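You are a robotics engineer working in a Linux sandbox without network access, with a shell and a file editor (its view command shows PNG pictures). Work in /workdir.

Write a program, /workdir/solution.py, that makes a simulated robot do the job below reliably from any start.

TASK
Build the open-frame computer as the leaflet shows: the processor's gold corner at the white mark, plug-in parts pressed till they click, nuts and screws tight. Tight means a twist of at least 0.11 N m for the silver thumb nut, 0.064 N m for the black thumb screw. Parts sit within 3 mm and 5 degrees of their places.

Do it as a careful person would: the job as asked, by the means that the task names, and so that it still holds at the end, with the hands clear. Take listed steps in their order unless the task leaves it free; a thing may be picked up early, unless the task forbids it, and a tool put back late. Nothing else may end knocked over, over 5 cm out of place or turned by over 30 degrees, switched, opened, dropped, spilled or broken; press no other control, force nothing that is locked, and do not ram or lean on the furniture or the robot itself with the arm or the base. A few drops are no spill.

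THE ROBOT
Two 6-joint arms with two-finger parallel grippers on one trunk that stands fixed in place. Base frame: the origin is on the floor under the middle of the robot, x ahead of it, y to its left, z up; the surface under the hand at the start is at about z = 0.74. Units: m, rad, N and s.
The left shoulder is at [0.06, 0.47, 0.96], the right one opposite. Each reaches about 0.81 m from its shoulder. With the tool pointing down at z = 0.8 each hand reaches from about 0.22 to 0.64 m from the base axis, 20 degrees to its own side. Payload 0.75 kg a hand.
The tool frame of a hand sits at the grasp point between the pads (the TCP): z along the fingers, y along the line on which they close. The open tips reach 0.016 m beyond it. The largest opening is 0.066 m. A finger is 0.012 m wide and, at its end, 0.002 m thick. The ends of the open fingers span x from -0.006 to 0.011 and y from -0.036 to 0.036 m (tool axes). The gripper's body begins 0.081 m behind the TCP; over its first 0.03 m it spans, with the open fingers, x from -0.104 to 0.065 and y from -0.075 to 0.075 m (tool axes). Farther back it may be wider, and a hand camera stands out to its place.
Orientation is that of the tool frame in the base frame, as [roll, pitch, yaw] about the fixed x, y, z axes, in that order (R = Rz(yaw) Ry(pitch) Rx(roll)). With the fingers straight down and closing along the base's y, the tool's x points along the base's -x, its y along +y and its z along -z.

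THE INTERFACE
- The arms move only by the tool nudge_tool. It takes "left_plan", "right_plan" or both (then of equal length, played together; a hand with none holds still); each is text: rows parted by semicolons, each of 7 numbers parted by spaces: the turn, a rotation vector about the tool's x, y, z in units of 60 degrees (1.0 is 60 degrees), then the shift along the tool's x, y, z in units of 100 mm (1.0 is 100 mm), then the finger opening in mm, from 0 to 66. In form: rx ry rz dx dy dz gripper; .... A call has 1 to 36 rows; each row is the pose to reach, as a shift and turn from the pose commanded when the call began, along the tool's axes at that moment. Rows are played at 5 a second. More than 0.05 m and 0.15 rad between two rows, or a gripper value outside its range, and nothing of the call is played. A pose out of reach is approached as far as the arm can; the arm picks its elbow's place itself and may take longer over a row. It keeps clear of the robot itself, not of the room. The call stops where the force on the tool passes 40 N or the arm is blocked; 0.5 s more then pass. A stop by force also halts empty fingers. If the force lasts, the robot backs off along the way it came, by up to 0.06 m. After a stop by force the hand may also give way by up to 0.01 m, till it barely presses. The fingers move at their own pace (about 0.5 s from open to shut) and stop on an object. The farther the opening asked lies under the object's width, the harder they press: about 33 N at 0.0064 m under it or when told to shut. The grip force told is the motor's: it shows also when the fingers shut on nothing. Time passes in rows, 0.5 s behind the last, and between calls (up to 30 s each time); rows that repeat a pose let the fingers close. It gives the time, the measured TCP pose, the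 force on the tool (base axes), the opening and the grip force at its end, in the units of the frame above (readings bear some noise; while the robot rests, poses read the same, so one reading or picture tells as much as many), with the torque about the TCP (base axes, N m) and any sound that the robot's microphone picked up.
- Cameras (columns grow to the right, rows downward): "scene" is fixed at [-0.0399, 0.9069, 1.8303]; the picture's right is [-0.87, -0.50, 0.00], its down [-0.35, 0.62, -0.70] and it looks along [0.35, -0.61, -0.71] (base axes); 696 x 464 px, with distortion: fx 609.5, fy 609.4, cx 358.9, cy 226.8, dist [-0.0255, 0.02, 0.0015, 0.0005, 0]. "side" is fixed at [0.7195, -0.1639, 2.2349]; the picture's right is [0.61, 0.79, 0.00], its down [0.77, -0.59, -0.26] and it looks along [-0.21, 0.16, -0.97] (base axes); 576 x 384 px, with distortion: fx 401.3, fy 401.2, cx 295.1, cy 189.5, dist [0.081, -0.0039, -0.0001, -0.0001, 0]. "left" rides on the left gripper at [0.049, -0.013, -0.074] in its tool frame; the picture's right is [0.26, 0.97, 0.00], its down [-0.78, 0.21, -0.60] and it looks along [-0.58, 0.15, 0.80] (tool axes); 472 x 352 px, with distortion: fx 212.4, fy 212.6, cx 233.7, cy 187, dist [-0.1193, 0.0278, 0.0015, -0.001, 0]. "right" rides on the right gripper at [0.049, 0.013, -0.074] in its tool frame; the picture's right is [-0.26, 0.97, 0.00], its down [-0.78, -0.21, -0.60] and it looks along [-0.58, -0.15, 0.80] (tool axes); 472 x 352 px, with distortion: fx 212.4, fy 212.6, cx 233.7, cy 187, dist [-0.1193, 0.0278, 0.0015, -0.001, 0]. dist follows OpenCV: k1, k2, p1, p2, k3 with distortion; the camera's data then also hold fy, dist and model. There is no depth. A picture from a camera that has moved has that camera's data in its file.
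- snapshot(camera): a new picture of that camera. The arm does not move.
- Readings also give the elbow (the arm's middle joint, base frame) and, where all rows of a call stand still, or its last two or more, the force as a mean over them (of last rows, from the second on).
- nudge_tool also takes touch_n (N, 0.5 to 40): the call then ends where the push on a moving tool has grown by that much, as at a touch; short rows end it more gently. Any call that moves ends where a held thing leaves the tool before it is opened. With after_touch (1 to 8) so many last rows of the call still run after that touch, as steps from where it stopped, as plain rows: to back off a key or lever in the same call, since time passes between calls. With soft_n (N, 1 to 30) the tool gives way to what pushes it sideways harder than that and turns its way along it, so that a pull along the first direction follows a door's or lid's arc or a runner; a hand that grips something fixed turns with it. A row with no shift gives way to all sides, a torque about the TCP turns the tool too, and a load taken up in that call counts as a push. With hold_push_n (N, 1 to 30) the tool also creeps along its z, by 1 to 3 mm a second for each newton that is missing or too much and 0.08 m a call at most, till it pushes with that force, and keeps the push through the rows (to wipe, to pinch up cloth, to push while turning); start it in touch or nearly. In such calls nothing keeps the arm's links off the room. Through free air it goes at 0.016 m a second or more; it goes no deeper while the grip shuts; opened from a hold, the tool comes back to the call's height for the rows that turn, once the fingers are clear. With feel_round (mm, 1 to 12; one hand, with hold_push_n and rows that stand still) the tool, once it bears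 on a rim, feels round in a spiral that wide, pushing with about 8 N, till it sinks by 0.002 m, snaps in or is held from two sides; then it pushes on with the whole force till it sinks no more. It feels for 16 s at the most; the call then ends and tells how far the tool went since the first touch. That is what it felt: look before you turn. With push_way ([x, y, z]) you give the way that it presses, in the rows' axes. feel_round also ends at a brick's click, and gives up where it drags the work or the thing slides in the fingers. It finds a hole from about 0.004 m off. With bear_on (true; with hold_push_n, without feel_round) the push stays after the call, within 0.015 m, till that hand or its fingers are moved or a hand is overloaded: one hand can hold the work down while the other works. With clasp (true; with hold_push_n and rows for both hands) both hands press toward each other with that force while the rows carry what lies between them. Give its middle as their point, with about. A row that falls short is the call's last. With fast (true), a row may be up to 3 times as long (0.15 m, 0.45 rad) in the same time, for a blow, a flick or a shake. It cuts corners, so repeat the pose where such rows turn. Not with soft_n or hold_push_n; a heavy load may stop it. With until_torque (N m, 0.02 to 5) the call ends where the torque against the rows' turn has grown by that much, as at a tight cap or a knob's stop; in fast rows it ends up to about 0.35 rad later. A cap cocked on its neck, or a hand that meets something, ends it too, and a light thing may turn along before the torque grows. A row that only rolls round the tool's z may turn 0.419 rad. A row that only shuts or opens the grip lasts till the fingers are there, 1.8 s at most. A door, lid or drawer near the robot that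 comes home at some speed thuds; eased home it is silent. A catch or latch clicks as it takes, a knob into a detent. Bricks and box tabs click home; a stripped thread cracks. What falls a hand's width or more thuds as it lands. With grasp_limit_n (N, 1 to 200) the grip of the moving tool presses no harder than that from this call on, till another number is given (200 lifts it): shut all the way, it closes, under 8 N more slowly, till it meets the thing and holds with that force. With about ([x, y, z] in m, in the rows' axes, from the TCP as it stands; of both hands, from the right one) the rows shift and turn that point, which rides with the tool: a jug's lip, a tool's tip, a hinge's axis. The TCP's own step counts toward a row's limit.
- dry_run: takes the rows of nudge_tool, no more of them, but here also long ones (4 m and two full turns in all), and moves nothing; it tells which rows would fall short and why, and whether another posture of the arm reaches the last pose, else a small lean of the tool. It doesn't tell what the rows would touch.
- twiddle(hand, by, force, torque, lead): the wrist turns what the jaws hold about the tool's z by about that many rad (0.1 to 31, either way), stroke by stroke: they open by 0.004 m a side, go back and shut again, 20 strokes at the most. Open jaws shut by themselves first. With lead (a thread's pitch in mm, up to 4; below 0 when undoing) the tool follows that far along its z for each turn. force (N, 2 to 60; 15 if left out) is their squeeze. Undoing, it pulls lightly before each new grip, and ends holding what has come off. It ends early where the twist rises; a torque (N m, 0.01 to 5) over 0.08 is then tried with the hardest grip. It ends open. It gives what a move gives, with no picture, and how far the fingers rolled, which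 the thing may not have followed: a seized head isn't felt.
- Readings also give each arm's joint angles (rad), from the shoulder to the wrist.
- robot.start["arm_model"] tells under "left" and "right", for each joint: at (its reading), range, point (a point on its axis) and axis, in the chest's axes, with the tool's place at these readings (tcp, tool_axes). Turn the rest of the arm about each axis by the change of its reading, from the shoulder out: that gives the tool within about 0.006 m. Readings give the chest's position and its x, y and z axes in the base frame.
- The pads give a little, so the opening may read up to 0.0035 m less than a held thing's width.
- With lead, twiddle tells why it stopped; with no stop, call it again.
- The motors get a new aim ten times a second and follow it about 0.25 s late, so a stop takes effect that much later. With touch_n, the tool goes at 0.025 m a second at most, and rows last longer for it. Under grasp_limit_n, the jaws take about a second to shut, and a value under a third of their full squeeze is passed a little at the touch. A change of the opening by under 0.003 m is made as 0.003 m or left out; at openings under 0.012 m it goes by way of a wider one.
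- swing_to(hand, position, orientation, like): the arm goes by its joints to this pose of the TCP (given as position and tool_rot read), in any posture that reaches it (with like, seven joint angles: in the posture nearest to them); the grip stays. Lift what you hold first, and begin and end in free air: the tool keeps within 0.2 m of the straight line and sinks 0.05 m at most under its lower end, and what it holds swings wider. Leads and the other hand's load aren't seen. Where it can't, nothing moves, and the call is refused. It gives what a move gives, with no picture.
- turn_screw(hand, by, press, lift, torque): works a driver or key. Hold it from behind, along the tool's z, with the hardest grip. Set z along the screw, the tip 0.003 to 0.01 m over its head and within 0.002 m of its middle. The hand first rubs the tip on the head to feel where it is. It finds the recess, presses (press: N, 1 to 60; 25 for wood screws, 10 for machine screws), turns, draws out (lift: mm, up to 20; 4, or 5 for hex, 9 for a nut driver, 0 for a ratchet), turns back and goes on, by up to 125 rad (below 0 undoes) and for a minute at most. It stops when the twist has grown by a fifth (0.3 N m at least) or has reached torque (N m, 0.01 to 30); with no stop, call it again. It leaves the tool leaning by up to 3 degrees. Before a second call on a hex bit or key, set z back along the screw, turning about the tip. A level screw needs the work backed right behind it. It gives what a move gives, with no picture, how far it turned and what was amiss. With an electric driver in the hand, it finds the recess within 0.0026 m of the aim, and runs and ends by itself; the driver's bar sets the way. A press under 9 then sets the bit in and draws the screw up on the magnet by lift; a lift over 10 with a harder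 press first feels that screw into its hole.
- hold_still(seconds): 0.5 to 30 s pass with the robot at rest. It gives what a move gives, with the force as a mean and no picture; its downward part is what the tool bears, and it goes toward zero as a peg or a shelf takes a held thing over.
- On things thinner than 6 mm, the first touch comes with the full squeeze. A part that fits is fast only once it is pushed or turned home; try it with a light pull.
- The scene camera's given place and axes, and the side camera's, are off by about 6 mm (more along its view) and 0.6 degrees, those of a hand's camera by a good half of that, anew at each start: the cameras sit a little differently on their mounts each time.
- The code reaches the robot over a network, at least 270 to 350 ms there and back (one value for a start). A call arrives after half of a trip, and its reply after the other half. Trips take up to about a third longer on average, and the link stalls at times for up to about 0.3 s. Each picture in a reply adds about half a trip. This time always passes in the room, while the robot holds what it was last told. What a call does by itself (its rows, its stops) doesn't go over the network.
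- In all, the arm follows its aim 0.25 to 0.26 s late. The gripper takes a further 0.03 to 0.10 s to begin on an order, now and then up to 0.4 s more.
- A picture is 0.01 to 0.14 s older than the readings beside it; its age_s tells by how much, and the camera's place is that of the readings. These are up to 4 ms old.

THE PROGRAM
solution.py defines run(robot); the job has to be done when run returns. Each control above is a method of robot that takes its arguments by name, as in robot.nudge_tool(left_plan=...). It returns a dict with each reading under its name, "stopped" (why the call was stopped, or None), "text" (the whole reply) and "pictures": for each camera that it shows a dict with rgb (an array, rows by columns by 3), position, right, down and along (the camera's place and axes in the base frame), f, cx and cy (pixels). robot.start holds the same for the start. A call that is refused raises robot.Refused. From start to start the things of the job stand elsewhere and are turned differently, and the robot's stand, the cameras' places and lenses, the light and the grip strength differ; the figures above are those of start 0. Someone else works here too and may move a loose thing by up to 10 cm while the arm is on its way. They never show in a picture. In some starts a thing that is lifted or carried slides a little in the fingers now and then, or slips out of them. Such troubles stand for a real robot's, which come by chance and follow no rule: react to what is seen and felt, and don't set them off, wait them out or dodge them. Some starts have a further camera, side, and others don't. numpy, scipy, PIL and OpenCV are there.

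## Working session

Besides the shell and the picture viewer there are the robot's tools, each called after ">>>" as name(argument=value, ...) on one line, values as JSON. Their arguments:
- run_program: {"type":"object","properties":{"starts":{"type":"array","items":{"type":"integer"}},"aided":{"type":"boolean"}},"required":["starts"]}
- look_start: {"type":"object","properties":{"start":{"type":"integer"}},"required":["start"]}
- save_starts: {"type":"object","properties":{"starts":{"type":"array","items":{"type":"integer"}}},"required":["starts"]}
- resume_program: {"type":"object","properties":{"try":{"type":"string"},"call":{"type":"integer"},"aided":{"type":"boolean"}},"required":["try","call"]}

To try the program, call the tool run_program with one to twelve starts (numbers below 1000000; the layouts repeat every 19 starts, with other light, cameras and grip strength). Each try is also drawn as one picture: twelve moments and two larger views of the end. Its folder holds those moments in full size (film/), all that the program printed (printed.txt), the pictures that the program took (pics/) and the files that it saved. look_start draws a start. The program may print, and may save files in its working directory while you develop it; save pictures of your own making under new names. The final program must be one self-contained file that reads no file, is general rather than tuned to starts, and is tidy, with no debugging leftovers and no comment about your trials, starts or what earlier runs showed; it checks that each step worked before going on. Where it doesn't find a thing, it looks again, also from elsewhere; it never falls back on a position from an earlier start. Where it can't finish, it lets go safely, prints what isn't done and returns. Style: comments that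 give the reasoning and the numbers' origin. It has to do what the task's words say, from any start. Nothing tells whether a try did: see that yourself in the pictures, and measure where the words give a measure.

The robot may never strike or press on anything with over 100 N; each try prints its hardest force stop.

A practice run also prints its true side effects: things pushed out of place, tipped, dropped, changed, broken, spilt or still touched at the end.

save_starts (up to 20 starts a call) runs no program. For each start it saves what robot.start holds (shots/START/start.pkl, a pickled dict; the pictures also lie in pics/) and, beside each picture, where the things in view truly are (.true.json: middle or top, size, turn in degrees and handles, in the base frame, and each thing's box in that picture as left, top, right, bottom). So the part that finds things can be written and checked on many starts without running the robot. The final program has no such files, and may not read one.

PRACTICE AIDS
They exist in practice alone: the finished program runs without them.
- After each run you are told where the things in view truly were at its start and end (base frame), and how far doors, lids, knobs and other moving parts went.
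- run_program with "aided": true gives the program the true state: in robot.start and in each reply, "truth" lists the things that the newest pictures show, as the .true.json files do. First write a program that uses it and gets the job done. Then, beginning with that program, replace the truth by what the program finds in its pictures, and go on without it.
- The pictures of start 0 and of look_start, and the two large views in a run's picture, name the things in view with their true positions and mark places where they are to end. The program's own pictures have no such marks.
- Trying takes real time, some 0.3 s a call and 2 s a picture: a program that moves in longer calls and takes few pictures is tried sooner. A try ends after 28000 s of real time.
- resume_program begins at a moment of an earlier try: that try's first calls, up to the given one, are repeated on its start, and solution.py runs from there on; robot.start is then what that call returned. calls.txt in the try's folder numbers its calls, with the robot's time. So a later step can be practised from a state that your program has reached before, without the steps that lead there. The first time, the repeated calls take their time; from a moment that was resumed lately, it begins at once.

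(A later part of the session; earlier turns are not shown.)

```bash
cd /workdir; cat src/h_moves.py; cat src/k_build.py
```

```text
# ----------------------------------------------------------------------------------------------
# Moving about: what is free, a way there, and rows that the soft joints follow closely.
# ----------------------------------------------------------------------------------------------

LIMB = Shape(rod('hand', (0, 0), 38, (-30, 330), sides=8))


@functools.lru_cache(maxsize=8)
def hand_cloud(opening_mm):
    """Points on the hand, each with the room that it needs: the fingertips none, the far parts more."""
    finger = Shape(FINGER + PAD)
    tip, root = finger.cloud(4 * MM), finger.cloud(10 * MM)
    one = np.vstack([tip[tip[:, 2] > 0], root[root[:, 2] <= 0]]) + Y * opening_mm / 2 * MM
    points = np.vstack([one, one * [1, -1, 1], BODY.cloud(22 * MM)])
    return points, np.clip(-points[:, 2] * 0.06, 0, 8 * MM)


def effort(q):
    """A price for a posture: the arm is clumsy with a nearly straight elbow or wrist, and near its limits."""
    leeway = np.minimum(q - Arm.LOW, Arm.HIGH - q)
    return np.where(leeway.min(-1) > 0, np.exp(-np.maximum(leeway, 0) / 0.25) @ [1, 1, 1.5, 1, 1.5, 1], np.inf)


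def travel(a, b):
    """About how many seconds lie between two postures."""
    return (np.abs(b - a) * [2.2, 2, 1.6, 1.4, 1.4, 1.4]).max(-1)


class Mover(Bench):
    SAFE = 18 * MM  # the room kept on the way, where the ends allow it

    def __init__(self, robot):
        super().__init__(robot)
        self.floor = TABLE + 0.15  # nothing on the bench is taller; lowered once the bench has been seen

    def obstacles(self, arm, skip=(), other=True):
        found = [(STAND, np.eye(4))] + [(t.part.shape, t.T) for t in self.things.values() if t.found and t.arm is not arm and t not in skip]
        if other:
            other = self.other(arm)
            *_, elbow, wrist = other.links(other.q)
            found += [(BODY, other.hand), (fingers(round(other.width / MM)), other.hand),
                      *((LIMB, pose(aligning(Z, b - a), a)) for a, b in ((other.shoulder, elbow), (elbow, wrist)))]
        return found

    def room(self, points, needs, obstacles):
        """For each set of points: the least gap, less what each point needs, to the table and the obstacles."""
        flat = points.reshape(-1, 3).astype(np.float32)
        # There may be a wall beyond the ends of the stand.
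        gap = np.minimum(np.minimum(flat[:, 2] - self.floor, 0.635 - np.abs(flat[:, 1])), Shape.REACH)
        for shape, T in obstacles:
            corners = apply(T, shape.outline)
            low, high = corners.min(0) - Shape.REACH, corners.max(0) + Shape.REACH
            near = np.nonzero(flat[:, 2] < high[2])[0]
            near = near[((flat[near] > low) & (flat[near] < high)).all(1)]
            if len(near):
                gap[near] = np.minimum(gap[near], shape.gap(apply(inv(T), flat[near])))
        return (gap.reshape(points.shape[:-1]) - needs).min(-1)

    def hand_room(self, arm, q, opening, obstacles, load=None):
        """The same for the arm in each of these postures; load is more points that ride with the hand."""
        points, needs = hand_cloud(round(opening / MM))
        if load is not None:
            points, needs = np.vstack([points, load]), np.r_[needs, np.zeros(len(load))]
        points = apply(arm.hand_at(q), points)
        *_, elbow, wrist = arm.links(q)
        forearm = elbow[:, None] + np.linspace(0.3, 1, 8)[:, None] * (wrist - elbow)[:, None]
        # The hand must also miss its own upper arm.
        upper = (elbow - arm.shoulder)[:, None]
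        offset = points[:, ::4] - arm.shoulder
        along = np.clip((offset * upper).sum(2, keepdims=True) / arm.UPPER ** 2, 0, 1)
        return np.minimum.reduce([self.room(points, needs, obstacles), self.room(forearm, 0, obstacles) * 3 - 60 * MM,
                                  np.linalg.norm(offset - along * upper, axis=2).min(1) - 60 * MM])

    def path_room(self, arm, path):
        load = apply(arm.held.estimate.value, arm.held.part.cloud) if arm.held else None
        return self.hand_room(arm, path, arm.width, self.obstacles(arm), load)

    @staticmethod
    def through(postures, seconds=0.06):
        """Postures close together along straight lines in the joints."""
        return np.vstack([postures[:1]] + [np.linspace(a, b, int(travel(a, b) / seconds) + 2)[1:]
                                           for a, b in zip(postures, postures[1:])])

    def is_free(self, arm, postures, end_rooms, safe):
        for seconds in (0.35, 0.06):
            path = self.through(postures, seconds)
            gone = np.r_[0, np.cumsum(travel(path[:-1], path[1:]))]
            gained = np.maximum(np.array([gone, gone[-1] - gone]) - 0.25, 0) * 1.5 * safe
            wanted = np.minimum((end_rooms[:, None] + gained).min(0) - 2 * MM, safe)
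            if (self.path_room(arm, path) < wanted).any():
                return False
        return True

    def rising(self, arm, q):
        """Postures 2 cm apart that take the hand up: aslant where something is close, and inward as far as the reach calls for."""
        heights, T = np.arange(0, 0.21, 0.02)[:, None, None], arm.fk(q)
        inward = unit((arm.shoulder - T[:3, 3]) * [1, 1, 0]) * np.arange(0, 0.2, 0.005)[:, None]
        best = None
        for slant in (0 * X, *(rz(np.arange(0, 360, 45)) @ X / 2)):
            options = arm.ik(moved(T, Z * heights + slant * np.minimum(heights, 0.06) + inward))
            way = [q, *(np.clip(o[np.argmax(o[:, 2] > arm.LOW[2])], arm.LOW, arm.HIGH) for o in options[1:])]
            rooms = np.minimum(self.path_room(arm, self.through(way[:6], 0.08)[1:]), 12 * MM)
            if best is None or rooms.min() + rooms.mean() > best[0]:
                best = rooms.min() + rooms.mean(), way
            if (np.diff(rooms) > -0.5 * MM).all():
                break
        return best[1]

    def route(self, arm, goal):
        """Postures to pass on a free way to the goal: straight, else over the top, else by a random detour."""
        end_rooms = self.path_room(arm, np.array([arm.q, goal]))
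        if self.is_free(arm, [arm.q, goal], end_rooms, self.SAFE):
            return [arm.q, goal]
        ups, downs = self.rising(arm, arm.q), self.rising(arm, goal)
        ways = [ups[:a + 1] + downs[b::-1] for a, b in itertools.product((0, 2, 4, 6, 10), repeat=2)]
        ways.sort(key=lambda way: travel(np.array(way[:-1]), np.array(way[1:])).sum())
        for a, b in RANDOM.integers(11, size=(40, 2)):
            middle = (ups[a] + downs[b]) / 2 + RANDOM.normal(size=6) * [0.4, 0.3, 0.3, 0.5, 0.4, 0.5]
            ways.append([*ups[:a + 1], np.clip(middle, arm.LOW, arm.HIGH), *downs[b::-1]])
        for safe, way in itertools.product((self.SAFE, self.SAFE / 3, 0), ways):
            if self.is_free(arm, way, end_rooms, safe):
                return way
        raise Trouble('no free way for the arm')

    def follow(self, arm, path, speeds, opening=None, wobble=0):
        """Plays a fine path at these speeds (m a row). Each joint is led by its friction in the way that it goes."""
        poses = arm.fk(path)
        shift = np.linalg.norm(np.diff(poses[:, :3, 3], axis=0), axis=1)
        angle = np.linalg.norm(turn_of(poses[1:, :3, :3] @ poses[:-1, :3, :3].swapaxes(1, 2)), axis=1)
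        time = np.maximum(np.maximum(shift / speeds, angle / np.minimum(0.11, speeds * 6)), travel(path[:-1], path[1:]) / 0.25)
        time = np.r_[0, np.cumsum(time + 1e-6)]
        ticks = np.linspace(0, time[-1], int(time[-1]) + 2)
        rows = np.stack([np.interp(ticks, time, joint) for joint in path.T], 1)
        lead = np.tanh(np.diff(rows, axis=0) / 1.5e-3) * np.abs(arm.FRICTION) * 0.75
        rows = [q - arm.sag(q) for q in rows[1:]]
        if wobble:
            rows = arm.wobbling(rows, wobble)
        else:
            rows = [*(rows + lead), rows[-1] + lead[-1], rows[-1]]
        arm.play(rows, opening)

    def go(self, arm, goal, opening=None):
        """To a posture by a free way, slower where there is little room."""
        path = self.through(self.route(arm, goal))
        speeds = np.clip(self.path_room(arm, path)[1:] * 1.8, 10 * MM, 40 * MM)
        self.follow(arm, path, speeds, opening)

    def park(self, arm):
        """Folds an arm up over its own end of the bench."""
        goal = np.array([0.0, -0.55, 1.9, 0.0, 1.5, 0.0])
        if travel(arm.q, goal) > 0.1:
            self.go(arm, goal)

    def clear_for(self, arm, *places):
        """Takes the other arm away if it is near these places."""
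        other = self.other(arm)
        if not other.held and min(norm((other.hand[:3, 3] - place)[:2]) for place in places) < 0.33:
            self.park(other)

    def note(self, *words):
        pass

    def slide(self, arm, hand, speed=12 * MM, opening=None, wobble=0):
        """Takes the hand straight to a pose."""
        step = change(arm.hand, hand)
        shares = np.linspace(0, 1, 3 + int(norm(step[:3]) / (4 * MM) + norm(step[3:]) / 0.03))
        path = arm.joints_for(changed(arm.hand, shares[:, None] * step))
        if arm.leeway(path).min() < -0.15:
            raise Trouble('a straight move is out of reach')
        self.follow(arm, path, speed, opening, wobble)

    def viewpoint(self, arm, target, distance, elevations=(75, 60, 45), points=None, price=None, skip=None, avoid=()):
        """A posture that shows the target in the half of the picture that the fingers leave free."""
        azimuth, elevation, roll = (a.ravel() * DEG for a in np.meshgrid(np.arange(0, 360, 20), elevations, np.arange(0, 360, 20)))
        R = spin(2, azimuth) @ spin(1, np.pi / 2 + elevation) @ spin(2, roll)
        cameras = pose(R @ aligning([0, -0.25, 1], Z), target - R[..., 2] * distance)
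        q = arm.joints_for(cameras @ inv(arm.mount.value))
        cost = effort(q) + 0.3 * travel(arm.q, q) + 0.3 * (elevations[0] * DEG - elevation) + (price(cameras) if price else 0)
        obstacles, best = self.obstacles(arm, [skip]), None
        order = np.argsort(cost)[:np.isfinite(cost).sum()]
        for first in range(0, len(order), 30):
            batch = order[first:first + 30]
            for k in batch[self.hand_room(arm, q[batch], arm.OPEN, self.obstacles(arm) + list(avoid)) > 15 * MM]:
                hidden = 0 if points is None else self.hidden(cameras[k, :3, 3], points, obstacles)
                if best is None or cost[k] + 4 * hidden < best[0]:
                    best = cost[k] + 4 * hidden, q[k]
            if best and (best[0] < cost[batch[-1]] or first > 200):
                break
        if best is None:
            raise Trouble('no place to look from')
        return best[1]

    @staticmethod
    def hidden(eye, points, obstacles):
        """The share of the points that an eye cannot see."""
        covered = np.zeros(len(points), bool)
        for shape, T in obstacles:
            hit, depth, *_ = shape.cast(apply(inv(T), eye), (points - eye) @ T[:3, :3])
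            covered[hit[depth < 0.96]] = True
        return covered.mean()


# ----------------------------------------------------------------------------------------------
# Building the computer.
# ----------------------------------------------------------------------------------------------

# A part's seat on its base, and two heights above the seat (mm): where the part meets the rim of
# its place, and where it has surely got in. twist is what a thread is tightened to (N m).
Step = collections.namedtuple('Step', 'name seat entry inside clicks twist base', defaults=(False, 0, 'frame'))
STEPS = [
    Step('processor', at(0, 0, 21.4), 2.6, 1.2),
    Step('socket frame', at(0, 0, 24.1), 13, 11),
    Step('nut 1', at(0, -44, 30.1), 6.6, 5.5, twist=0.115),
    Step('nut 2', at(0, 44, 30.1), 6.6, 5.5, twist=0.115),
    Step('heat shield', at(53, 0, 21.5), 3.2, 2.4, True),
    Step('memory 1', at(5, 92.2, 19.2), 5.6, 4.2, True),
    Step('memory 2', at(5, 118.2, 19.2), 5.6, 4.2, True),
    Step('cooler', at(0, 0, 26.4), 3.7, 2.8, True),
    Step('fan', at(-35, 0, 31), 32, 29, True, base='cooler'),
    Step('sound card', at(153, -39.8, 18.6), 7.2, 5.6, True),
    Step('graphics card', at(90, -8, 18.6), 7.2, 5.6, True),
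    Step('screw 1', at(98, -116.6, 114.6), 10, 8.8, twist=0.07),
    Step('screw 2', at(160.5, -116.6, 114.6), 10, 8.8, twist=0.07),
    Step('disk', at(115, 166.1, 9), 20.4, 18.6, True)]


def leaning_hands(point, leans):
    """Poses of the hand with its tips on a point, at every yaw and leaning every way by these angles; and the angles."""
    options = [(lean, way, yaw) for lean in leans for way in (range(0, 360, 30) if lean else [0]) for yaw in range(0, 360, 15)]
    lean, way, yaw = np.array(options, float).T
    return pose(rz(way) @ ry(180 + lean) @ rz(way - yaw), point) @ pose(p=-TIP), lean


class Builder(Handler):
    def seats(self, step):
        """The poses that count as seated, in the base's frame."""
        part = self.things[step.name].part
        return step.seat @ (pose(rz(np.arange(0, 360, 15))) if part.round else part.likes)

    def offset(self, step):
        """How far a part is from its seat: the shift (mm, along the base's axes) and the angle (degrees)."""
        thing = self.things[step.name]
        local = inv(self.things[step.base].T) @ thing.T
        d = min((change(seat, local) for seat in self.seats(step)), key=lambda d: norm(d[3:]))
        return d[:3] / MM, (angle_between(local[:3, 2], Z) if thing.part.round else norm(d[3:])) / DEG

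    def report(self, word, step):
        arm = self.things[step.name].arm
        self.note(word, *self.offset(step), *((arm.reply[arm.side + '_contact_force'], arm.width * 1e3) if arm else ()))

    def sits(self, step):
        """Whether a part is in its place, or as far in as it gets before it is pressed or turned."""
        shift, angle = self.offset(step)
        height = step.inside + 1 if step.clicks or step.twist else min(step.inside + 0.5, 2.5)
        return norm(shift[:2]) < 3 and shift[2] < height and angle < (15 if step.twist else 6)

    def build_in(self, step, seated):
        """From here on a part moves with its base. A nut or screw stands on its thread, which is 4.4 mm long."""
        thing, base = self.things[step.name], self.things[step.base]
        local = inv(base.T) @ thing.T
        seat = min(self.seats(step), key=lambda seat: norm(change(seat, local)[3:]))
        if seated:
            self.put_on(thing, base, seat, spread(0.7, 1))
        else:
            self.put_on(thing, base, moved(seat, Z * 4.4 * MM) if step.twist else local, spread(1, 1.5))

    def look_on(self, arms, step):
        things = [self.things[name] for name in (step.base, step.name) if name != 'frame']
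        if things[-1].arm:
            self.loosen_grip(things[-1], 1.5)
        fits = [self.glance(arm, *things).fits[-1] for arm in arms]
        self.note('looked', [(fit.quality, fit.weight) for fit in fits])
        return max(fit.quality for fit in fits)

    def feel_in(self, step, wanted):
        """Sets a part lightly on the rim of its place, and moves it round in growing rings until it sinks in."""
< truncated lines 279-293 >
...tch is heard to take, then eases off. The robot stops by itself at 40 N."""
        force = 2
        with contextlib.suppress(Stopped):
            while not self.link.clicked(since) and force < most and (arm.hand - hand)[2, 3] > -6 * MM:
                self.push(arm, hand, force + np.array([1.5, 3, 4.5]), point)
                force += 4.5
                self.note('press', force, (arm.hand - hand)[:3, 3] / MM, arm.reply[arm.side + '_contact_force'])
                if norm(arm.reply[arm.side + '_contact_force']) > 32:
                    break
            self.push(arm, arm.hand, np.linspace(force, 1, 4)[1:], point)

    def insert(self, step, seat):
        """Puts the held part into its place, presses it home if it has a catch, and lets go."""
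        thing, base = self.things[step.name], self.things[step.base]
        arm, things, since = thing.arm, [base, thing][step.base == 'frame':], len(self.link.catches)
        # The fan's top ends level with the cooler's, so the fingers must leave it 10 mm short.
        last = 10 if step.name == 'fan' else step.inside - 1 if step.twist else 0

        def wanted(height):
            # The fan slides down along the cooler's fins, so it comes toward them from the side.
            aside = -base.T[:3, 0] * max(height - step.entry - 4, 0) * 0.7 * (step.name == 'fan')
            return self.hand_for(arm, moved(base.T @ seat, (Z * height + aside) * MM))

        self.clear_for(arm, base.T[:3, 3], (base.T @ seat)[:3, 3])
        self.go(arm, arm.joints_for(wanted(step.entry + 27)))
        arms = self.watch(arm, thing, (step.entry + 27) * MM)
        self.look_on(arms, step)
        self.report('over', step)
        for attempt in range(3):
            # The memory's slots have posts at their ends that stand 10 mm above the rim.
            hover = step.entry + (13 if thing.kind == 'memory' else 7)
            self.settle(arm, lambda: wanted(hover), things, 1.0 * MM, 3.5 * MM, 4)
            self.look_on(arms[:1], step)
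            self.report('hover', step)
            if norm(self.offset(step)[0][:2]) > 1.8 or self.offset(step)[1] > 2:
                self.settle(arm, lambda: wanted(hover), things, 1.0 * MM, 3.5 * MM, 3)
            self.feel_in(step, wanted)
            self.look_on(arms, step)
            self.report('seen', step)
            shift, angle = self.offset(step)
            if shift[2] > step.entry + 1 or norm(shift[:2]) > 3 or angle > 7:
                continue
            heights = np.r_[np.arange(shift[2], last, -2), last]
            self.push(arm, np.array([wanted(height) for height in heights]), [3] * len(heights), thing.T[:3, 3], 1.5)
            self.report('slid', step)
            if step.clicks and not last:
                self.press(arm, wanted(0), thing.T[:3, 3], 22, since)
            if self.link.clicked(since):
                break
            self.look_on(arms, step)
            self.report('home?', step)
            if self.offset(step)[0][2] < max(last + 2, min(step.inside, 3)):
                if not step.clicks:
                    self.push(arm, arm.hand, [2, 1], thing.T[:3, 3])
                break
        else:
            self.slide(arm, wanted(step.entry + 27))
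            raise Trouble(f'the {thing.kind} does not go in')
        self.release(arm)
        self.belief.loosen(self.things['frame'].estimate, pushed(0.5))
        if not self.link.clicked(since):
            thing.estimate.value = moved(thing.T, -Z * (last - 4) * MM * (step.name == 'fan'))
            self.belief.loosen(thing.estimate, spread(np.array([0.7, 0.7, 0.5 + last / 2]), 1))
            self.look_on(arms, step)
            self.report('let go', step)
            if not self.sits(step):
                raise Trouble(f'the {thing.kind} does not sit in its place')
        self.build_in(step, self.link.clicked(since) or not (step.clicks or step.twist))

    def press_top(self, step):
        """Presses a part home with the shut fingertips."""
        thing = self.things[step.name]
        top = np.r_[thing.part.centre[:2], thing.part.shape.high[:, 2].max()]
        # The fan is the same after a quarter turn, so its top is found in its seat.
        point = apply(thing.T, top) if step.name != 'fan' else thing.centre + Z * 46 * MM
        hands, lean = leaning_hands(point, (0, 10, 20, 30))
        # The tips are longest along the tool's x, so that goes across a narrow top.
        long_side = (self.things[step.base].T @ step.seat)[:3, np.argmax(np.ptp(thing.part.shape.outline, axis=0)[:2])]
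        arm, k = self.best_hand(hands, (lean / 20) ** 2 + 2 * np.abs(hands[:, :3, 0] @ long_side), 4 * MM, [thing])
        local = inv(thing.T) @ hands[k]
        self.clear_for(arm, thing.T[:3, 3])
        self.go(arm, arm.joints_for(moved(thing.T @ local, Z * 35 * MM)), 35 * MM)
        self.look_on([arm], step)
        self.report('to press', step)
        if not self.sits(step):
            self.put(thing, thing.T, spread(2, 2), thing.J)
            raise Trouble(f'the {thing.kind} does not sit in its place')
        arm.opening = 3 * MM
        self.settle(arm, lambda: moved(thing.T @ local, Z * 9 * MM), [], 1.2 * MM, 4 * MM)
        since = len(self.link.catches)
        self.push(arm, thing.T @ local, [0, 0, 1, 2, 3], arm.tip)
        self.press(arm, moved(thing.T @ local, -Z * max(self.offset(step)[0][2] - 1, 0) * MM), arm.tip, 30, since)
        self.slide(arm, moved(arm.hand, Z * 35 * MM))
        self.belief.loosen(self.things['frame'].estimate, pushed(0.5))
        self.belief.loosen(thing.estimate, spread(np.array([0.5, 0.5, 2]), 1))

    def latch(self, step, since):
        """Presses a part till it clicks. If twice is not enough, it is taken out and put in anew."""
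        thing = self.things[step.name]
        for attempt in range(6):
            if self.link.clicked(since):
                return self.build_in(step, True)
            if attempt == 2:
                self.put(thing, thing.T, spread(1, 1), thing.J)
                self.bring(step)
            elif attempt < 5:
                self.press_top(step)
        raise Trouble(f'the {thing.kind} does not click')

    def tighten(self, step):
        """Turns a nut or screw down by strokes of nearly a full turn of the wrist; its thread takes some six turns.

        The pads roll off a head that stands still for 0.6 rad. So a long stroke ends at the first sign
        of a twist, and the full twist is then given by slow, short strokes, each from a fresh grip.
        """
        thing = self.things[step.name]
        width, tips = thing.part.grips[0].width, Z * (thing.part.shape.high[:, 2].max() - 8 * MM)
        wide, shut = width + 12 * MM, 0 if thing.kind == 'nut' else width - 8 * MM
        hands, lean = leaning_hands(apply(thing.T, tips), (0, 3, 6, 9, 12, 15, 18))
        arm, k = self.best_hand(hands, lean / 2, wide - 2 * MM, [thing])
        self.park(self.other(arm))
        self.approach(arm, thing, inv(thing.T) @ hands[k], wide)
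        self.note('twist', arm.side, arm.hand[:3, 2], (arm.tip - apply(thing.T, tips)) * 1e3, arm.q)

        def stroke(start, angle, pace, twist, press=False):
            """Whether the twist was reached."""
            arm.hover()
            arm.roll(start - arm.q[5], wide)
            self.note('off', (apply(thing.T, tips) - arm.tip) * 1e3)
            if norm(apply(thing.T, tips) - arm.tip) > 3 * MM:
                self.settle(arm, lambda: moved(arm.hand, apply(thing.T, tips) - arm.tip), [], 1.2 * MM, 1.5 * MM)
            self.fingers_to(arm, shut, 1)
            if not -2.6 * MM < arm.width - width < 3 * MM:
                self.put(thing, thing.T, spread(2, 5), thing.J)
                raise Trouble(f'the {thing.kind} is not on its thread')
            if press:
                self.push(arm, arm.hand, [2, 4], arm.tip)
            with contextlib.suppress(Stopped):
                arm.roll(angle, shut, pace, until_torque=twist)
            self.note('rolled', arm.q[5] - start, arm.width * 1e3, arm.reply[arm.side + '_grasp_force'], arm.reply[arm.side + '_wrist_torque'], arm.reply[arm.side + '_contact_force'])
            sunk = min((arm.q[5] - start) / (2 * np.pi) * 0.7 * MM, (thing.estimate.value - step.seat)[2, 3])
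            thing.estimate.value = moved(thing.estimate.value, -Z * sunk)
            return 'torque' in str(arm.reply['stopped'])

        low, high = arm.LOW[5] + 0.05, arm.HIGH[5] - 0.05
        for count in range(13):
            stroke(low, high - low, 0.2, 0.04, count in (0, 1, 8, 9))
            start = np.clip(arm.q[5], low, high - 0.9)
            if arm.reply['stopped'] and any(stroke(start, 0.5, 0.03, step.twist) for _ in range(3)):
                # A little more, for a margin: the pads slip before they can harm the thread.
                with contextlib.suppress(Stopped):
                    arm.roll(0.15, shut, 0.03)
                self.note('tight', arm.width * 1e3, arm.reply[arm.side + '_wrist_torque'])
                break
        else:
            self.put(thing, thing.T, spread(2, 5), thing.J)
            raise Trouble(f'the {thing.kind} does not get tight')
        arm.hover()
        self.release(arm)
        self.belief.loosen(self.things['frame'].estimate, pushed(1))
        self.build_in(step, True)

    def find_again(self, step):
        """A part that was lost sight of is mostly where it last was, or has dropped into its place."""
        thing = self.things[step.name]
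        if thing.centre[2] > TABLE:
            poses, seat = [thing.T], self.things[step.base].T @ step.seat
            if norm(thing.centre - apply(seat, thing.part.centre)) < 0.06:
                poses += [moved(seat, Z * height * MM) for height in (0, step.inside)]
            if thing.part.round and len(poses) == 1:
                return self.find(thing)
            thing.found, views = True, []
            for _ in range(2):
                views.append(self.look(thing.centre, min(0.115 + 1.5 * thing.part.shape.radius, 0.27), (60, 45, 75), earlier=views, skip=thing))
            thing.found = False
            evidence = self.evidence(views)
            guesses = [self.weigh(thing, evidence, T, spread(2 + 0.03 * thing.part.shape.radius / MM, 4), lying=T is poses[0]) for T in poses]
            self.note('again', *[f'{g.merit:.2f}/{g.colour:.2f}' for g in guesses])
            for guess in sorted(guesses, key=lambda guess: -guess.merit):
                if guess.colour > 0.3 and self.adopt(thing, guess, 0.4):
                    return
        self.find(thing)

    def bring(self, step):
        """Takes a part to its place, by way of other grips if need be."""
        thing, base = self.things[step.name], self.things[step.base]
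        lift = Z * step.inside * MM * bool(step.twist or step.name == 'fan')
        for _ in range(6):
            if not thing.found:
                self.find_again(step)
                if self.sits(step):
                    return self.build_in(step, not (step.clicks or step.twist))
            leg = self.plan(thing, moved(base.T @ self.seats(step), lift))
            self.note('LEG', step.name, leg.arm.side, leg.cost, leg.last, (thing.T @ leg.grip.hand)[:3, 2], (leg.goal @ leg.grip.carried)[:3, 2],
                      leg.goal[:3, 3], leg.goal[2, :3], leg.grip.hand is leg.grip.carried)
            seat = inv(base.T) @ moved(leg.goal, -lift)
            if not thing.arm:
                self.pick(thing, leg)
                if norm(change(inv(leg.grip.carried), thing.estimate.value)[3:]) > 10 * DEG:
                    continue
            if leg.last:
                return self.insert(step, seat)
            self.set_down(thing, leg)
        raise Trouble(f'the {thing.kind} could not be turned the right way up')

    def recover(self, thing):
        """After a mishap: takes the hands away from what they touch, and doubts what may have moved."""
        for arm in self.arms:
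            with contextlib.suppress(Trouble):
                arm.hover()
            close = self.path_room(arm, arm.q[None])[0] < 12 * MM
            if arm.held and not arm.holds():
                self.detach(arm)
            with contextlib.suppress(Trouble):
                if close and not arm.held:
                    self.release(arm)
            with contextlib.suppress(Trouble):
                if close or arm.held:
                    self.follow(arm, self.through(self.rising(arm, arm.q)[:3]), 10 * MM)
        if thing.arm:
            self.find_swing(thing, inv(thing.estimate.value), np.arange(-36, 37, 6), [thing.arm])
        frame = self.things['frame']
        if norm((thing.centre - frame.centre)[:2]) < 0.25:
            self.belief.loosen(frame.estimate, pushed(2))
            with contextlib.suppress(Trouble):
                self.look(frame.centre, 0.3, (70, 55))
        thing.found = bool(thing.arm or thing.base)

    def install(self, step):
        thing, since = self.things[step.name], len(self.link.catches)
        thing.found &= not thing.part.round  # So far a nut or screw is only known roughly.
        for _ in range(6):
            try:
                if not thing.base:
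                    self.bring(step)
                if step.twist:
                    self.tighten(step)
                if step.clicks:
                    self.latch(step, since)
                return
            except Trouble as trouble:
                print(f'{step.name}: {trouble}; trying again')
                self.note('TROUBLE', step.name, trouble)
                self.recover(thing)
        raise Trouble(f'the {thing.kind} could not be fitted')

    def check_catches(self):
        """If a catch was heard to let go, all the plug-in parts are pressed again until it has taken."""
        steps = [step for step in STEPS if step.clicks]
        for step in steps[::-1]:
            if sum(self.link.catches) < len(steps):
                with contextlib.suppress(Trouble):
                    self.press_top(step)
        if sum(self.link.catches) < len(steps):
            raise Trouble('a plug-in part has come loose again')

    def let_go(self, arm):
        """Puts what a hand holds back into its holder or on a free spot; failing that, on whatever is under it."""
        thing = arm.held
        try:
            goals = self.spots(thing)[:20] if thing.part.stands else self.in_holder(thing)[0][None]
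            self.set_down(thing, self.plan(thing, goals))
        except Trouble:
            if arm.held:
                with contextlib.suppress(Trouble):
                    arm.play(arm.ik(moved(arm.command, -Z * np.arange(1, 36)[:, None] * 8 * MM)), touch_n=8)
                self.release(arm)

    def finish(self):
        for arm in self.arms:
            with contextlib.suppress(Trouble):
                if arm.held:
                    self.let_go(arm)
            with contextlib.suppress(Trouble):
                self.park(arm)
```

```bash
cd /workdir; cat src/j_hand.py
```

```text
# ----------------------------------------------------------------------------------------------
# Choosing grips. A part that lies the wrong way up or too far off is set down once or twice on
# its way, and taken anew.
# ----------------------------------------------------------------------------------------------

Leg = collections.namedtuple('Leg', 'cost arm grip opening goal last')
BACK = 45 * MM  # a hand comes and leaves along its fingers by this much


def backed(hand, distance):
    return hand @ pose(p=-Z * distance)


class Planner(Surveyor):
    SET_DOWN = 3.0  # the price of one more grip; leaning the hand by 40 degrees costs 1

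    @staticmethod
    def reach_costs(arm, hands):
        """A price for each pose of the hand, by reach alone. A level hand is clumsier than one that points down."""
        costs = np.full(hands.shape[:-2], np.inf)
        lowest = (hands[..., 2, :3] @ np.vstack([BODY.outline, TIP]).T).min(-1) + hands[..., 2, 3]
        able = (lowest > TABLE - MM) & (np.linalg.norm(apply(hands, -Z * arm.HAND) - arm.shoulder, axis=-1) < 0.62)
        hands = hands[able]
        costs[able] = (sum(effort(arm.joints_for(h)) for h in (hands, backed(hands, BACK), moved(hands, Z * BACK))) / 3
                       + 2 * np.maximum(hands[:, 2, 2] + 0.5, 0))
        return costs

    def grip_room(self, arm, hand, width, obstacles, margins):
        """The widest of some openings that fits at a grip, and the room that it leaves."""
        q = arm.joints_for(np.array([backed(hand, d) for d in (0, 8 * MM, 20 * MM, BACK)]))
        rooms = [(self.hand_room(arm, q, opening, obstacles).min(), opening)
                 for opening in np.minimum(width + 2 * MM * np.array(margins), arm.OPEN)]
        return max(rooms, key=lambda r: min(r[0], 3 * MM) + 0.1 * r[1])

    def spots(self, thing, count=500):
        """Random poses in which a part can stand on a bare, flat piece of the table or of a tray."""
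        part, heights = thing.part, self.heights(thing)
        window = np.ones((7, 7), np.uint8)
        high = cv2.dilate(np.maximum(heights, self.clutter), window)
        low = cv2.erode(heights, window)
        turns = np.array([aligning(up, Z) for up in part.stands])
        R = rz(RANDOM.uniform(0, 360, 12 * count)) @ turns[RANDOM.integers(len(turns), size=12 * count)]
        xy = RANDOM.uniform((0.24, -0.52), (0.68, 0.52), (len(R), 2))
        poses = resting(part.shape, R, xy, 0)
        under = MAP.cells(apply(poses, part.cloud[::max(1, len(part.cloud) // 120)]))
        top, bottom = high[under].max(1), low[under].min(1)
        flat = (top - bottom < 1.5 * MM) & (top < 8 * MM)
        if self.things['leaflet'].found:  # A sheet of paper falls over at a touch.
            flat &= apply(inv(self.things['leaflet'].T), poses[:, :3, 3])[:, 0] < -0.1
        return moved(poses[flat], top[flat, None] * Z)[:count]

    def chain(self, thing, goals, spots):
        """The first leg of the cheapest way to one of the goals, if need be by way of some of the spots."""
        part, poses = thing.part, np.concatenate([thing.T[None], spots, goals])
        ways = [(arm, grip) for arm in self.arms for grip in part.grips]
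        if thing.arm:
            ways.append((thing.arm, Grip(*[inv(thing.estimate.value)] * 2, thing.arm.width, 0)))
        take, give = (np.hstack([self.reach_costs(arm, poses[:, None] @ np.array([grip[side] for _, grip in group]))
                                 for arm, group in itertools.groupby(ways, lambda way: way[0])]) for side in (0, 1))
        take += [grip.price for _, grip in ways]
        give[0] = np.inf
        give[1:1 + len(spots)] += self.SET_DOWN + np.linalg.norm(spots[:, :3, 3] - poses[0, :3, 3], axis=1)[:, None]
        openings, tested = {}, set()
        if thing.arm:
            take[0], take[1:, -1], take[0, -1] = np.inf, np.inf, 0
            tested.add((0, 0, len(ways) - 1))
        obstacles = self.obstacles(thing.arm or self.arms[0], [thing], other=False)

        # Room is costly to test, so it is only tested along the chain that looks best, until one has passed.
        for _ in range(1500):
            left = np.where(np.arange(len(poses)) > len(spots), 0, np.inf)
            for _ in range(3 if len(spots) else 0):
                left = np.minimum(left, (take + (give + left[:, None]).min(0)).min(1))
            onward = (give + left[:, None]).min(0)
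            cost, stops, p = (take[0] + onward).min(), [], 0
            if cost == np.inf:
                break
            while p <= len(spots):
                k = np.argmin(take[p] + onward)
                stops += [(0, p, k), (1, p := np.argmin(give[:, k] + left), k)]
            if tested.issuperset(stops):
                _, p, k = stops[1]
                return Leg(cost, *ways[k], openings.get((0, k)), poses[p], p > len(spots))
            for giving, p, k in (stop for stop in stops if stop not in tested):
                arm, grip = ways[k]
                hand = poses[p] @ grip[giving]
                if giving:
                    room = min(self.grip_room(arm, hand, grip.width, obstacles, [margin])[0] for margin in (0, 4))
                else:
                    room, openings[p, k] = self.grip_room(arm, hand, grip.width, obstacles + [(part.shape, poses[p])], (10, 7, 5, 3))
                # If nothing else will do, a finger may brush along a wall: the soft joints give way by that much.
                (take, give)[giving][p, k] += np.exp(-room / (2 * MM)) + 8 * (room < -MM) if room > -2.6 * MM else np.inf
                tested.add((giving, p, k))
                if room < 0:
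                    break
        return Leg(np.inf, *[None] * 5)

    def plan(self, thing, goals):
        if thing.part.round and not thing.arm:  # Its grips are given for a pose in which its own y is level.
            x, y, z = thing.T[:3, 2]
            thing.estimate.value = pose(spin(2, np.arctan2(y, x)) @ spin(1, np.arccos(np.clip(z, -1, 1))), thing.T[:3, 3])
        leg = self.chain(thing, goals, goals[:0])
        for _ in range(3):
            if leg.cost > self.SET_DOWN + 2 and thing.part.stands:
                leg = min(leg, self.chain(thing, goals, self.spots(thing)), key=lambda leg: leg.cost)
            if leg.arm:
                return leg
        raise Trouble(f'no way to take the {thing.kind} to its place')

    def best_hand(self, hands, prices, width, skip=()):
        """The arm that is best placed for one of these poses of the hand, and which one."""
        obstacles = self.obstacles(self.arms[0], skip, other=False)
        costs = np.array([self.reach_costs(arm, hands) + prices + 0.05 * travel(arm.q, arm.joints_for(hands)) for arm in self.arms])
        for a, k in zip(*np.unravel_index(np.argsort(costs, axis=None)[:np.isfinite(costs).sum()], costs.shape)):
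            if self.grip_room(self.arms[a], hands[k], width, obstacles, [0])[0] > 0:
                return self.arms[a], k
        raise Trouble('no hand can reach there')


# ----------------------------------------------------------------------------------------------
# Taking a part, and setting it down.
# ----------------------------------------------------------------------------------------------

class Handler(Planner):
    def settle(self, arm, wanted, things, sideways, upward, tries=5):
        """Brings the hand to the pose wanted(), which gets better known with each look at these things.

        Each wobble leaves the joints a little elsewhere, by some 0.5 mm sideways and 2 mm in height.
        """
        seen = None
        for attempt in range(tries):
            self.slide(arm, wanted(), wobble=1.6)
            if norm((arm.hand - wanted())[:3, 3]) > 14 * MM:
                break
            arm.resync(0.8 / (attempt + 1))
            if seen is None or norm(arm.hand[:3, 3] - seen) > 4 * MM:
                view, seen = self.glance(arm, *things), arm.hand[:3, 3]
                self.note('fits', [(fit.quality, fit.weight) for fit in view.fits])
            off = change(arm.hand, wanted())
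            self.note('settle', off[:3] / MM, off[3:] / DEG)
            if max((norm(off[:2]) + 0.02 * norm(off[3:])) / sideways, abs(off[2]) / upward) < 1 + 0.15 * attempt:
                return
        if norm((arm.hand - wanted())[:3, 3]) > max(2.5 * MM, 2 * upward):
            raise Trouble('something is in the way of the hand')

    def push(self, arm, hand, forces, point, wobble=1.2):
        """Aims at a pose and leans down beyond it, so that the soft joints give these forces (one a row) through a point."""
        forces = -Z * np.array(forces, float)[:, None]
        q = np.broadcast_to(arm.joints_for(hand), (len(forces), 6))
        wrenches = np.c_[forces, np.cross(point - arm.hand[:3, 3], forces)]
        rows = q - arm.sag(q[-1]) + wrenches @ arm.jacobian(q[-1]) * arm.GIVE
        arm.play(arm.wobbling(rows, wobble, 4))

    def fingers_to(self, arm, opening, rows=2):
        arm.play([arm.ik(arm.command)] * rows, opening)

    def approach(self, arm, thing, grip, opening):
        """Puts the open fingers round a thing, guided by the hand's own camera."""
        self.clear_for(arm, thing.T[:3, 3])
        self.go(arm, arm.joints_for(backed(thing.T @ grip, BACK)), arm.OPEN)
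        view, loose = self.glance(arm), [thing] * (not thing.base)
        if loose:
            self.confirm(thing, view)
        arm.opening = opening
        depth = TIP[2] - apply(inv(grip), thing.part.cloud)[:, 2].clip(-0.01).min()
        self.settle(arm, lambda: backed(thing.T @ grip, depth + 5 * MM), loose, 2.5 * MM, 5 * MM, 2)
        self.settle(arm, lambda: thing.T @ grip, loose, 1.2 * MM, max(0.8 * MM, depth / 6), 7)

    def pick(self, thing, leg):
        arm, grip = leg.arm, leg.grip
        self.approach(arm, thing, grip.hand, leg.opening)
        self.fingers_to(arm, max(grip.width - 12 * MM, 0), 4)
        self.note('shut', arm.width * 1e3, grip.width * 1e3)
        self.check_grip(arm, grip.width)
        arm.grasp, arm.slips = arm.width, self.link.slips
        self.attach(thing, arm, grip.hand)
        if grip.carried is grip.hand:
            self.slide(arm, moved(arm.hand, Z * self.lift(thing)), 10 * MM)
            self.loosen_grip(thing)
            self.glance(arm, thing)
        else:
            self.hoist(thing, grip)
        self.note('lifted', arm.width * 1e3, change(inv(grip.carried), thing.estimate.value) / np.repeat([MM, DEG], 3))

    @staticmethod
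    def check_grip(arm, width):
        """The pads give, so the opening reads 1 to 3.5 mm less than what they hold."""
        if not -5.5 * MM < arm.width - width < 3.5 * MM:
            raise Trouble('the fingers do not hold the part')

    def lift(self, thing):
        """How far a thing has to rise to be free of what is round it."""
        heights = np.arange(20, 65, 5) * MM
        points = apply(moved(thing.T, heights[:, None] * Z), thing.part.cloud)
        rooms = self.room(points, 0, self.obstacles(thing.arm, other=False))
        return heights[np.argmax(np.minimum(rooms, 12 * MM))]

    def hoist(self, thing, grip):
        """Draws one end of a part straight up till it dangles, with the fingers pointing down as far as they can."""
        arm = thing.arm
        length = np.ptp(thing.part.shape.outline @ grip.carried[:3, 2])
        self.slide(arm, moved(arm.hand, Z * 25 * MM), 10 * MM)
        tip, upright = np.r_[arm.tip[:2], TABLE + length + 45 * MM], turn_of(aligning(arm.hand[:3, 2], -Z))
        share, shift = (a.ravel() for a in np.meshgrid(np.linspace(0, 1, 9), np.arange(0, 0.25, 0.01)))
        inward = unit((arm.shoulder - tip) * [1, 1, 0]) * shift[:, None]
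        q = arm.joints_for(pose(turn(share[:, None] * upright) @ arm.hand[:3, :3], tip + inward) @ pose(p=-TIP))
        path = self.through([arm.q, q[np.argmin(effort(q) - 3 * share + shift / 0.08 + 0.3 * travel(arm.q, q))]])
        self.follow(arm, path, 14 * MM)
        self.find_swing(thing, grip.carried, np.arange(-90, 91, 12), [arm])

    def find_swing(self, thing, grip, angles, arms):
        """Finds how far a thing has swung about the line between the pads, as seen by the cameras of these arms."""
        arm = thing.arm
        views = [self.glance(each) for each in arms]
        self.detach(arm)
        thing.found = False
        evidence = self.evidence(views)
        poses = np.array([turned(arm.hand @ inv(grip), arm.hand[:3, 1] * angle * DEG, apply(arm.hand, TIP * 0.7)) for angle in angles])
        scores = sum(e.score(thing.part.shape, poses)[0] * norm(e.T[:3, 3] - thing.centre) ** 2 for e in evidence)
        guesses = []
        for T in poses[np.argsort(-scores)[:6]]:
            about = lever(T[:3, 3] - arm.tip) @ both(arm.hand[:3, :3])
            guesses.append(self.weigh(thing, evidence, T, about @ spread(np.array([3, 1, 3]), np.array([2, 8, 2])) @ about.T,
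                                      lever(T[:3, 3] - arm.hand[:3, 3]) @ arm.errors(arm.q), lying=False))
        self.note('swing', *[f'{g.merit:.2f}@{change(arm.hand @ inv(grip), g.T)[3:] @ arm.hand[:3, 1] / DEG:.0f}' for g in guesses])
        self.adopt(thing, max(guesses, key=lambda guess: guess.merit), -np.inf)
        self.attach(thing, arm, grip)

    def watch(self, arm, thing, down):
        """Sends the other hand to look on from the side: a hand's own camera hardly sees a flat part swing between the pads."""
        other, points = self.other(arm), apply(thing.T, thing.part.cloud[::5])
        points = points[points[:, 2] < np.median(points[:, 2])]

        def price(cameras):
            return 2 * (1 - np.abs(cameras[:, :3, 2] @ arm.hand[:3, 1]))

        for distance in np.array([0, 0.05, 0.12, 0.22, 0.35]) + 0.15 + thing.part.shape.radius:
            with contextlib.suppress(Trouble):
                elevations = (40, 30, 50) if distance < 0.33 else (30, 20, 40)
                self.go(other, self.viewpoint(other, points.mean(0) - Z * down / 2, distance, elevations, points, price, thing,
                                              [(BODY, moved(arm.hand, -Z * down))]), other.OPEN)
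                return [other, arm]
        return [arm]

    def attach(self, thing, arm, grip):
        """From here on the thing rides with the hand. Shutting has turned its faces to the pads and centred it."""
        hand, T = arm.hand, thing.T
        J = both(hand[:3, :3].T) @ (thing.J - lever(T[:3, 3] - hand[:3, 3]) @ arm.errors(arm.q))
        local = inv(hand) @ T
        face = (local @ grip)[:3, 1]
        local = turned(local, turn_of(aligning(face, Y)), np.zeros(3))
        local = moved(local, -Y * (local @ grip)[1, 3])
        about = lever(local[:3, 3])
        keep = about @ np.diag([1, 0, 1, 0, 1, 0]) @ np.linalg.inv(about)
        self.belief.redefine(thing.estimate, local, keep @ J, about @ spread(np.array([1, 0.8, 1]), np.array([1.2, 3, 1.2])) @ about.T)
        thing.base, thing.arm, arm.held = None, arm, thing

    def loosen_grip(self, thing, size=1.0):
        """A thing may have slid between the pads, or swung about them."""
        about = lever(thing.estimate.value[:3, 3] - TIP / 2)
        self.belief.loosen(thing.estimate, about @ spread(np.array([1, 0.1, 1]) * size, np.array([0.2, 3, 0.2]) * size) @ about.T)

    def detach(self, arm):
        thing = arm.held
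        self.put(thing, thing.T, spread(1.5, 2), thing.J)
        thing.arm = arm.held = None

    def hand_for(self, arm, T):
        """The hand's pose that puts what it holds at T."""
        return T @ inv(arm.held.estimate.value)

    def release(self, arm):
        """Opens by 4 mm a side, if the fingers are on something, and backs off."""
        if arm.held or arm.opening < arm.width - MM:
            self.fingers_to(arm, min(arm.width + 9 * MM, arm.OPEN))
        if arm.held:
            self.detach(arm)
        self.slide(arm, backed(arm.hand, BACK))

    def set_down(self, thing, leg):
        """Stands the held part on a spot. One that is held off its centre of mass swings, so the other hand looks on."""
        arm, up = thing.arm, leg.goal[2, :3]
        self.clear_for(arm, leg.goal[:3, 3])
        self.go(arm, arm.joints_for(self.hand_for(arm, moved(leg.goal, Z * 30 * MM))))
        heavy = thing.part.mass > 0.05
        arms = self.watch(arm, thing, 30 * MM) if heavy else [arm]

        def look():
            if heavy:
                self.find_swing(thing, inv(thing.estimate.value), np.arange(-36, 37, 6), arms)
            else:
                self.loosen_grip(thing, 2)
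                self.glance(arm, thing)
            self.note('tilt', angle_between(thing.T[:3, :3] @ up, Z) / DEG, (thing.T - leg.goal)[:3, 3] * 1e3)
            return angle_between(thing.T[:3, :3] @ up, Z)

        look()
        for _ in range(3):
            self.settle(arm, lambda: self.hand_for(arm, moved(leg.goal, Z * 9 * MM)), [], 4 * MM, 5 * MM, 3)
            if look() < 4 * DEG or not heavy:
                break
        self.push(arm, self.hand_for(arm, leg.goal), [0, 0, 1, 2, 3], thing.centre)
        for _ in range(3):
            if not heavy or look() < 3.5 * DEG:
                break
            # Standing on one edge, it is turned upright about its foot.
            foot = np.r_[(thing.centre - thing.T[:3, :3] @ up * (thing.centre[2] - TABLE))[:2], TABLE]
            upright = turned(arm.hand, turn_of(aligning(thing.T[:3, :3] @ up, Z)), foot)
            self.push(arm, changed(arm.hand, np.linspace(0, 1, 6)[:, None] * change(arm.hand, upright)), [3] * 6, thing.centre)
        self.push(arm, arm.hand, [1.5], thing.centre)
        self.release(arm)
        self.belief.loosen(thing.estimate, spread(3, 4))
        if thing.part.round:
            self.inspect(thing, thing.centre)
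        else:
            with contextlib.suppress(Trouble):
                self.confirm(thing, self.glance(arm))
```

```bash
cd /workdir; sed -n 74,96p src/k_build.py; cat src/z_run.txt; cat dev/x7.py; cat dev/wrap.py; cat dev/ed.py
```

```text
    def feel_in(self, step, wanted):
        """Sets a part lightly on the rim of its place, and moves it round in growing rings until it sinks in."""
        thing = self.things[step.name]
        self.push(thing.arm, wanted(step.entry), [0, 0, 0, 1, 2, 3], thing.T[:3, 3], 1.5)
        self.report('down', step)
        drift, n = np.zeros(3), np.arange(16)
        for k in range(4):
            shift, _ = self.offset(step)
            if shift[2] < step.inside:
                break
            drift -= 0.5 * self.things[step.base].T[:3, :2] @ shift[:2] * MM
            ring = (spin(2, n * 0.55 + k) @ X) * (1.2 + 0.6 * k) * MM * np.minimum(1, np.minimum(n + 1, 15 - n) / 2)[:, None]
            self.push(thing.arm, moved(wanted(max(step.entry, shift[2] - 1)), drift + ring), [3] * len(n), thing.T[:3, 3], 1.5)
            self.report('ring', step)

    def press(self, arm, hand, point, most, since):
        """Presses harder step by step until a catch is heard to take, then eases off. The robot stops by itself at 40 N."""
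        force = 2
        with contextlib.suppress(Stopped):
            while not self.link.clicked(since) and force < most and (arm.hand - hand)[2, 3] > -6 * MM:
                self.push(arm, hand, force + np.array([1.5, 3, 4.5]), point)
                force += 4.5


def run(robot):
    builder, left = Builder(robot), list(STEPS)
    try:
        builder.survey()
        while left:
            builder.install(left[0])
            left.pop(0)
        builder.check_catches()
        print('The computer is built.')
    except Trouble as trouble:
        print(f'Not finished: {trouble}.' + (' Not fitted: ' + ', '.join(step.name for step in left) + '.') * bool(left))
    finally:
        builder.finish()
class X7(Builder):
    def report(B, word, step):
        super().report(word, step)
        if word in ('let go', 'DONE'): tell(B, step.name.rstrip(' 12').replace('heat ', ''))
SKIP = json.load(open('/workdir/dev/skip.json'))
def run(robot):
    B = make(X7, robot); t0 = time.time(); failed = []
    try:
        if not B.label: B.survey(); B.mark('surveyed')
    except Exception as e:
        B.note('FAILED survey', traceback.format_exc()[-700:]); return
    B.note('not found', [k for k, t in B.things.items() if not t.found])
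    names = [s.name for s in STEPS]
    for step in STEPS[names.index(B.label) + 1 if B.label in names else 0:]:
        if str(START) in SKIP and not any(w in step.name for w in SKIP[str(START)].split()): continue
        if step.base in failed: continue
        B.note('STEP', step.name); t1 = B.tap.t
        try: B.install(step)
        except Exception as e:
            B.note('FAILED', step.name, repr(e)[:150] if isinstance(e, Trouble) else traceback.format_exc()[-900:]); failed.append(step.name)
            try:
                if not isinstance(e, Trouble): B.recover(B.things[step.name])
                B.finish()
            except Exception as e: B.note('FAILED finish', traceback.format_exc()[-900:]); break
            if len(failed) > 2: break
        B.mark(step.name); B.note('TOOK', step.name, B.tap.t - t1, 'real', time.time() - t0)
    B.note('END', failed, B.link.catches); B.finish(); print('failed:', failed)


# ---- development wrapper ----
import pickle, os, time, traceback, glob, json
START = int(os.getcwd().split('start')[-1].split('_')[0]) if 'start' in os.getcwd() else -1
def fmt(w):
    if isinstance(w, (float, np.floating)): return '%.3g' % w
    if isinstance(w, (list, tuple, np.ndarray)): return '[' + ' '.join(fmt(x) if not isinstance(x, (float, np.floating)) else '%g' % round(float(x), 3 if np.abs(np.array(w, float)).max() < 1 else 1) for x in w) + ']'
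    return str(w)
class Tap:
    def __init__(s, robot):
        s.robot, s.start, s.n, s.t = robot, robot.start, 0, robot.start['t']
        s.log = open('log.txt', 'w'); s.calls = open('calls.pkl', 'wb'); s.Refused = getattr(robot, 'Refused', Exception); s.truth = {}
    def __getattr__(s, name):
        def call(**kw):
            r = getattr(s.robot, name)(**kw); s.n += 1; s.t = r.get('t') or s.t; s.last = r
            for t in r.get('truth') or []:
                if isinstance(t, dict): s.truth.setdefault(t['name'], []).append((s.t, t))
            extra = [l for l in r.get('text', '').split('\n') if l and not l.startswith(('t:', 'left', 'right', 'chest', 'stops so far'))]
            if name != 'snapshot' and (extra or r.get('stopped')): s.say('  *', name, r.get('stopped'), ' / '.join(extra)[:400])
            pickle.dump((s.n, name, kw, {k: v for k, v in r.items() if k != 'pictures'}), s.calls); s.calls.flush()
            return r
        return call
    def say(s, *w): s.log.write('%d %.0f ' % (s.n, s.t) + ' '.join(fmt(x) for x in w) + '\n'); s.log.flush()
def snapshot_state(B):
    return dict(catches=list(B.link.catches), slips=B.link.slips, belief=B.belief.saved(), floor=B.floor, clutter=np.packbits(B.clutter > 0) if hasattr(B, 'clutter') else None, things={k: (t.found, t.arm and t.arm.side, {'_base': t.base and t.base.name} | {a: b for a, b in vars(t).items() if a not in ('estimate', 'arm', 'found', 'part', 'base')}) for k, t in B.things.items()},
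                arms=[{a: b for a, b in vars(arm).items() if isinstance(b, (np.ndarray, float, int))} for arm in B.arms])
def restore_state(B, st):
    B.belief.restore(st['belief']); B.floor = st['floor']; B.link.catches = list(st.get('catches', [])); B.link.slips = st.get('slips', 0)
    if st.get('clutter') is not None: B.clutter = np.unpackbits(st['clutter'])[:np.prod(MAP.SHAPE)].reshape(MAP.SHAPE).astype(np.float32)
    for arm, d in zip(B.arms, st['arms']): vars(arm).update(d); arm.held = None
    for k, (f, side, d) in st['things'].items():
        t = B.things[k]; vars(t).update(d); t.found = f; t.arm = side and B.arms[side == 'right']
        t.base = B.things.get(d.get('_base')); vars(t).pop('_base', None)
        if t.arm: t.arm.held = t
def make(cls, robot):
    tap = Tap(robot); resumed = robot.start['t'] > 0; os.makedirs('/workdir/states', exist_ok=True)
    if resumed: tap.start = pickle.load(open(f'/workdir/shots/{START % 19}/start.pkl', 'rb'))
    class Dev(cls):
        def note(s, *w): tap.say(*w)
        def view(s, arm, picture=None):
            picture = picture or s.link.call('snapshot', camera=arm.side)['pictures'][arm.side]
            pickle.dump(dict(n=tap.n, side=arm.side, pic=picture, state=snapshot_state(s)), views); views.flush()
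            return super().view(arm, picture)
        def mark(s, label):
            s.fingers_to(s.arms[0], s.arms[0].opening, 1)
            pickle.dump((label, snapshot_state(s)), open(f'/workdir/states/{START}_{tap.t:.1f}.pkl', 'wb')); tap.say('MARK', label)
    views = open('views.pkl', 'wb'); B = Dev(tap); B.label = None; B.tap = tap
    if resumed:
        f = min(glob.glob(f'/workdir/states/{START}_*.pkl'), key=lambda f: abs(float(f.split('_')[-1][:-4]) - robot.start['t']))
        B.label, st = pickle.load(open(f, 'rb')); restore_state(B, st); tap.say('resumed', f, B.label)
        for arm in B.arms: arm.reply = robot.start
    return B
def small_truth(B, kind):
    ts = [t for f in glob.glob(f'/workdir/shots/{START % 19}/pics/*.true.json') for t in json.load(open(f))['things'] if 'thumb ' + kind in t['name']]
    ts = list({tuple(t['centre']): t for t in ts}.values())
    new = [(tt, t) for k, v in B.tap.truth.items() if 'thumb ' + kind in k for tt, t in v]
    if new:
        last = max(tt for tt, t in new); now = [t for tt, t in new if tt == last]
        if len(now) == 2: ts = now
        else:
            B.known = getattr(B, 'known', {}); old = B.known.get(kind, ts)
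            k = int(np.argmin([norm(np.array(o['centre']) - now[0]['centre']) for o in old])); ts = [now[0], old[1 - k]]
        B.known = {**getattr(B, 'known', {}), kind: ts}
    return sorted((t for t in ts if abs(t['centre'][1] - B.things['frame'].T[1, 3]) > .13 and t['centre'][2] < .78), key=lambda t: (t['tilt'], t['centre'][1]))
def tell(B, word):
    for k, v in B.tap.truth.items():
        if word in k:
            for tt, t in v[-2:]:
                if tt == v[-1][0]: B.note('   truth', k, tt, t['centre'], t['yaw'], t['tilt'], t['foot_top_z'])
def self_shift(B):
    t = [v for k, v in B.tap.truth.items() if k == 'card holder'][0][-1][1]
    return np.r_[B.things['right tray'].T[:2, 3] - t['centre'][:2], 0]
class Ed:
    def __init__(s,p): s.p=p if '/' in p else '/workdir/src/'+p; s.s=open(s.p).read()
    def rep(s,a,b,n=1):
        assert s.s.count(a)==n or (n==0 and a in s.s),(s.s.count(a),a); s.s=s.s.replace(a,b); return s.save()
    def cut(s,a,b,new):
        i=s.s.index(a); j=s.s.index(b,i) if b else len(s.s); s.s=s.s[:i]+new+s.s[j:]; return s.save()
    def save(s): open(s.p,'w').write(s.s); return s
```

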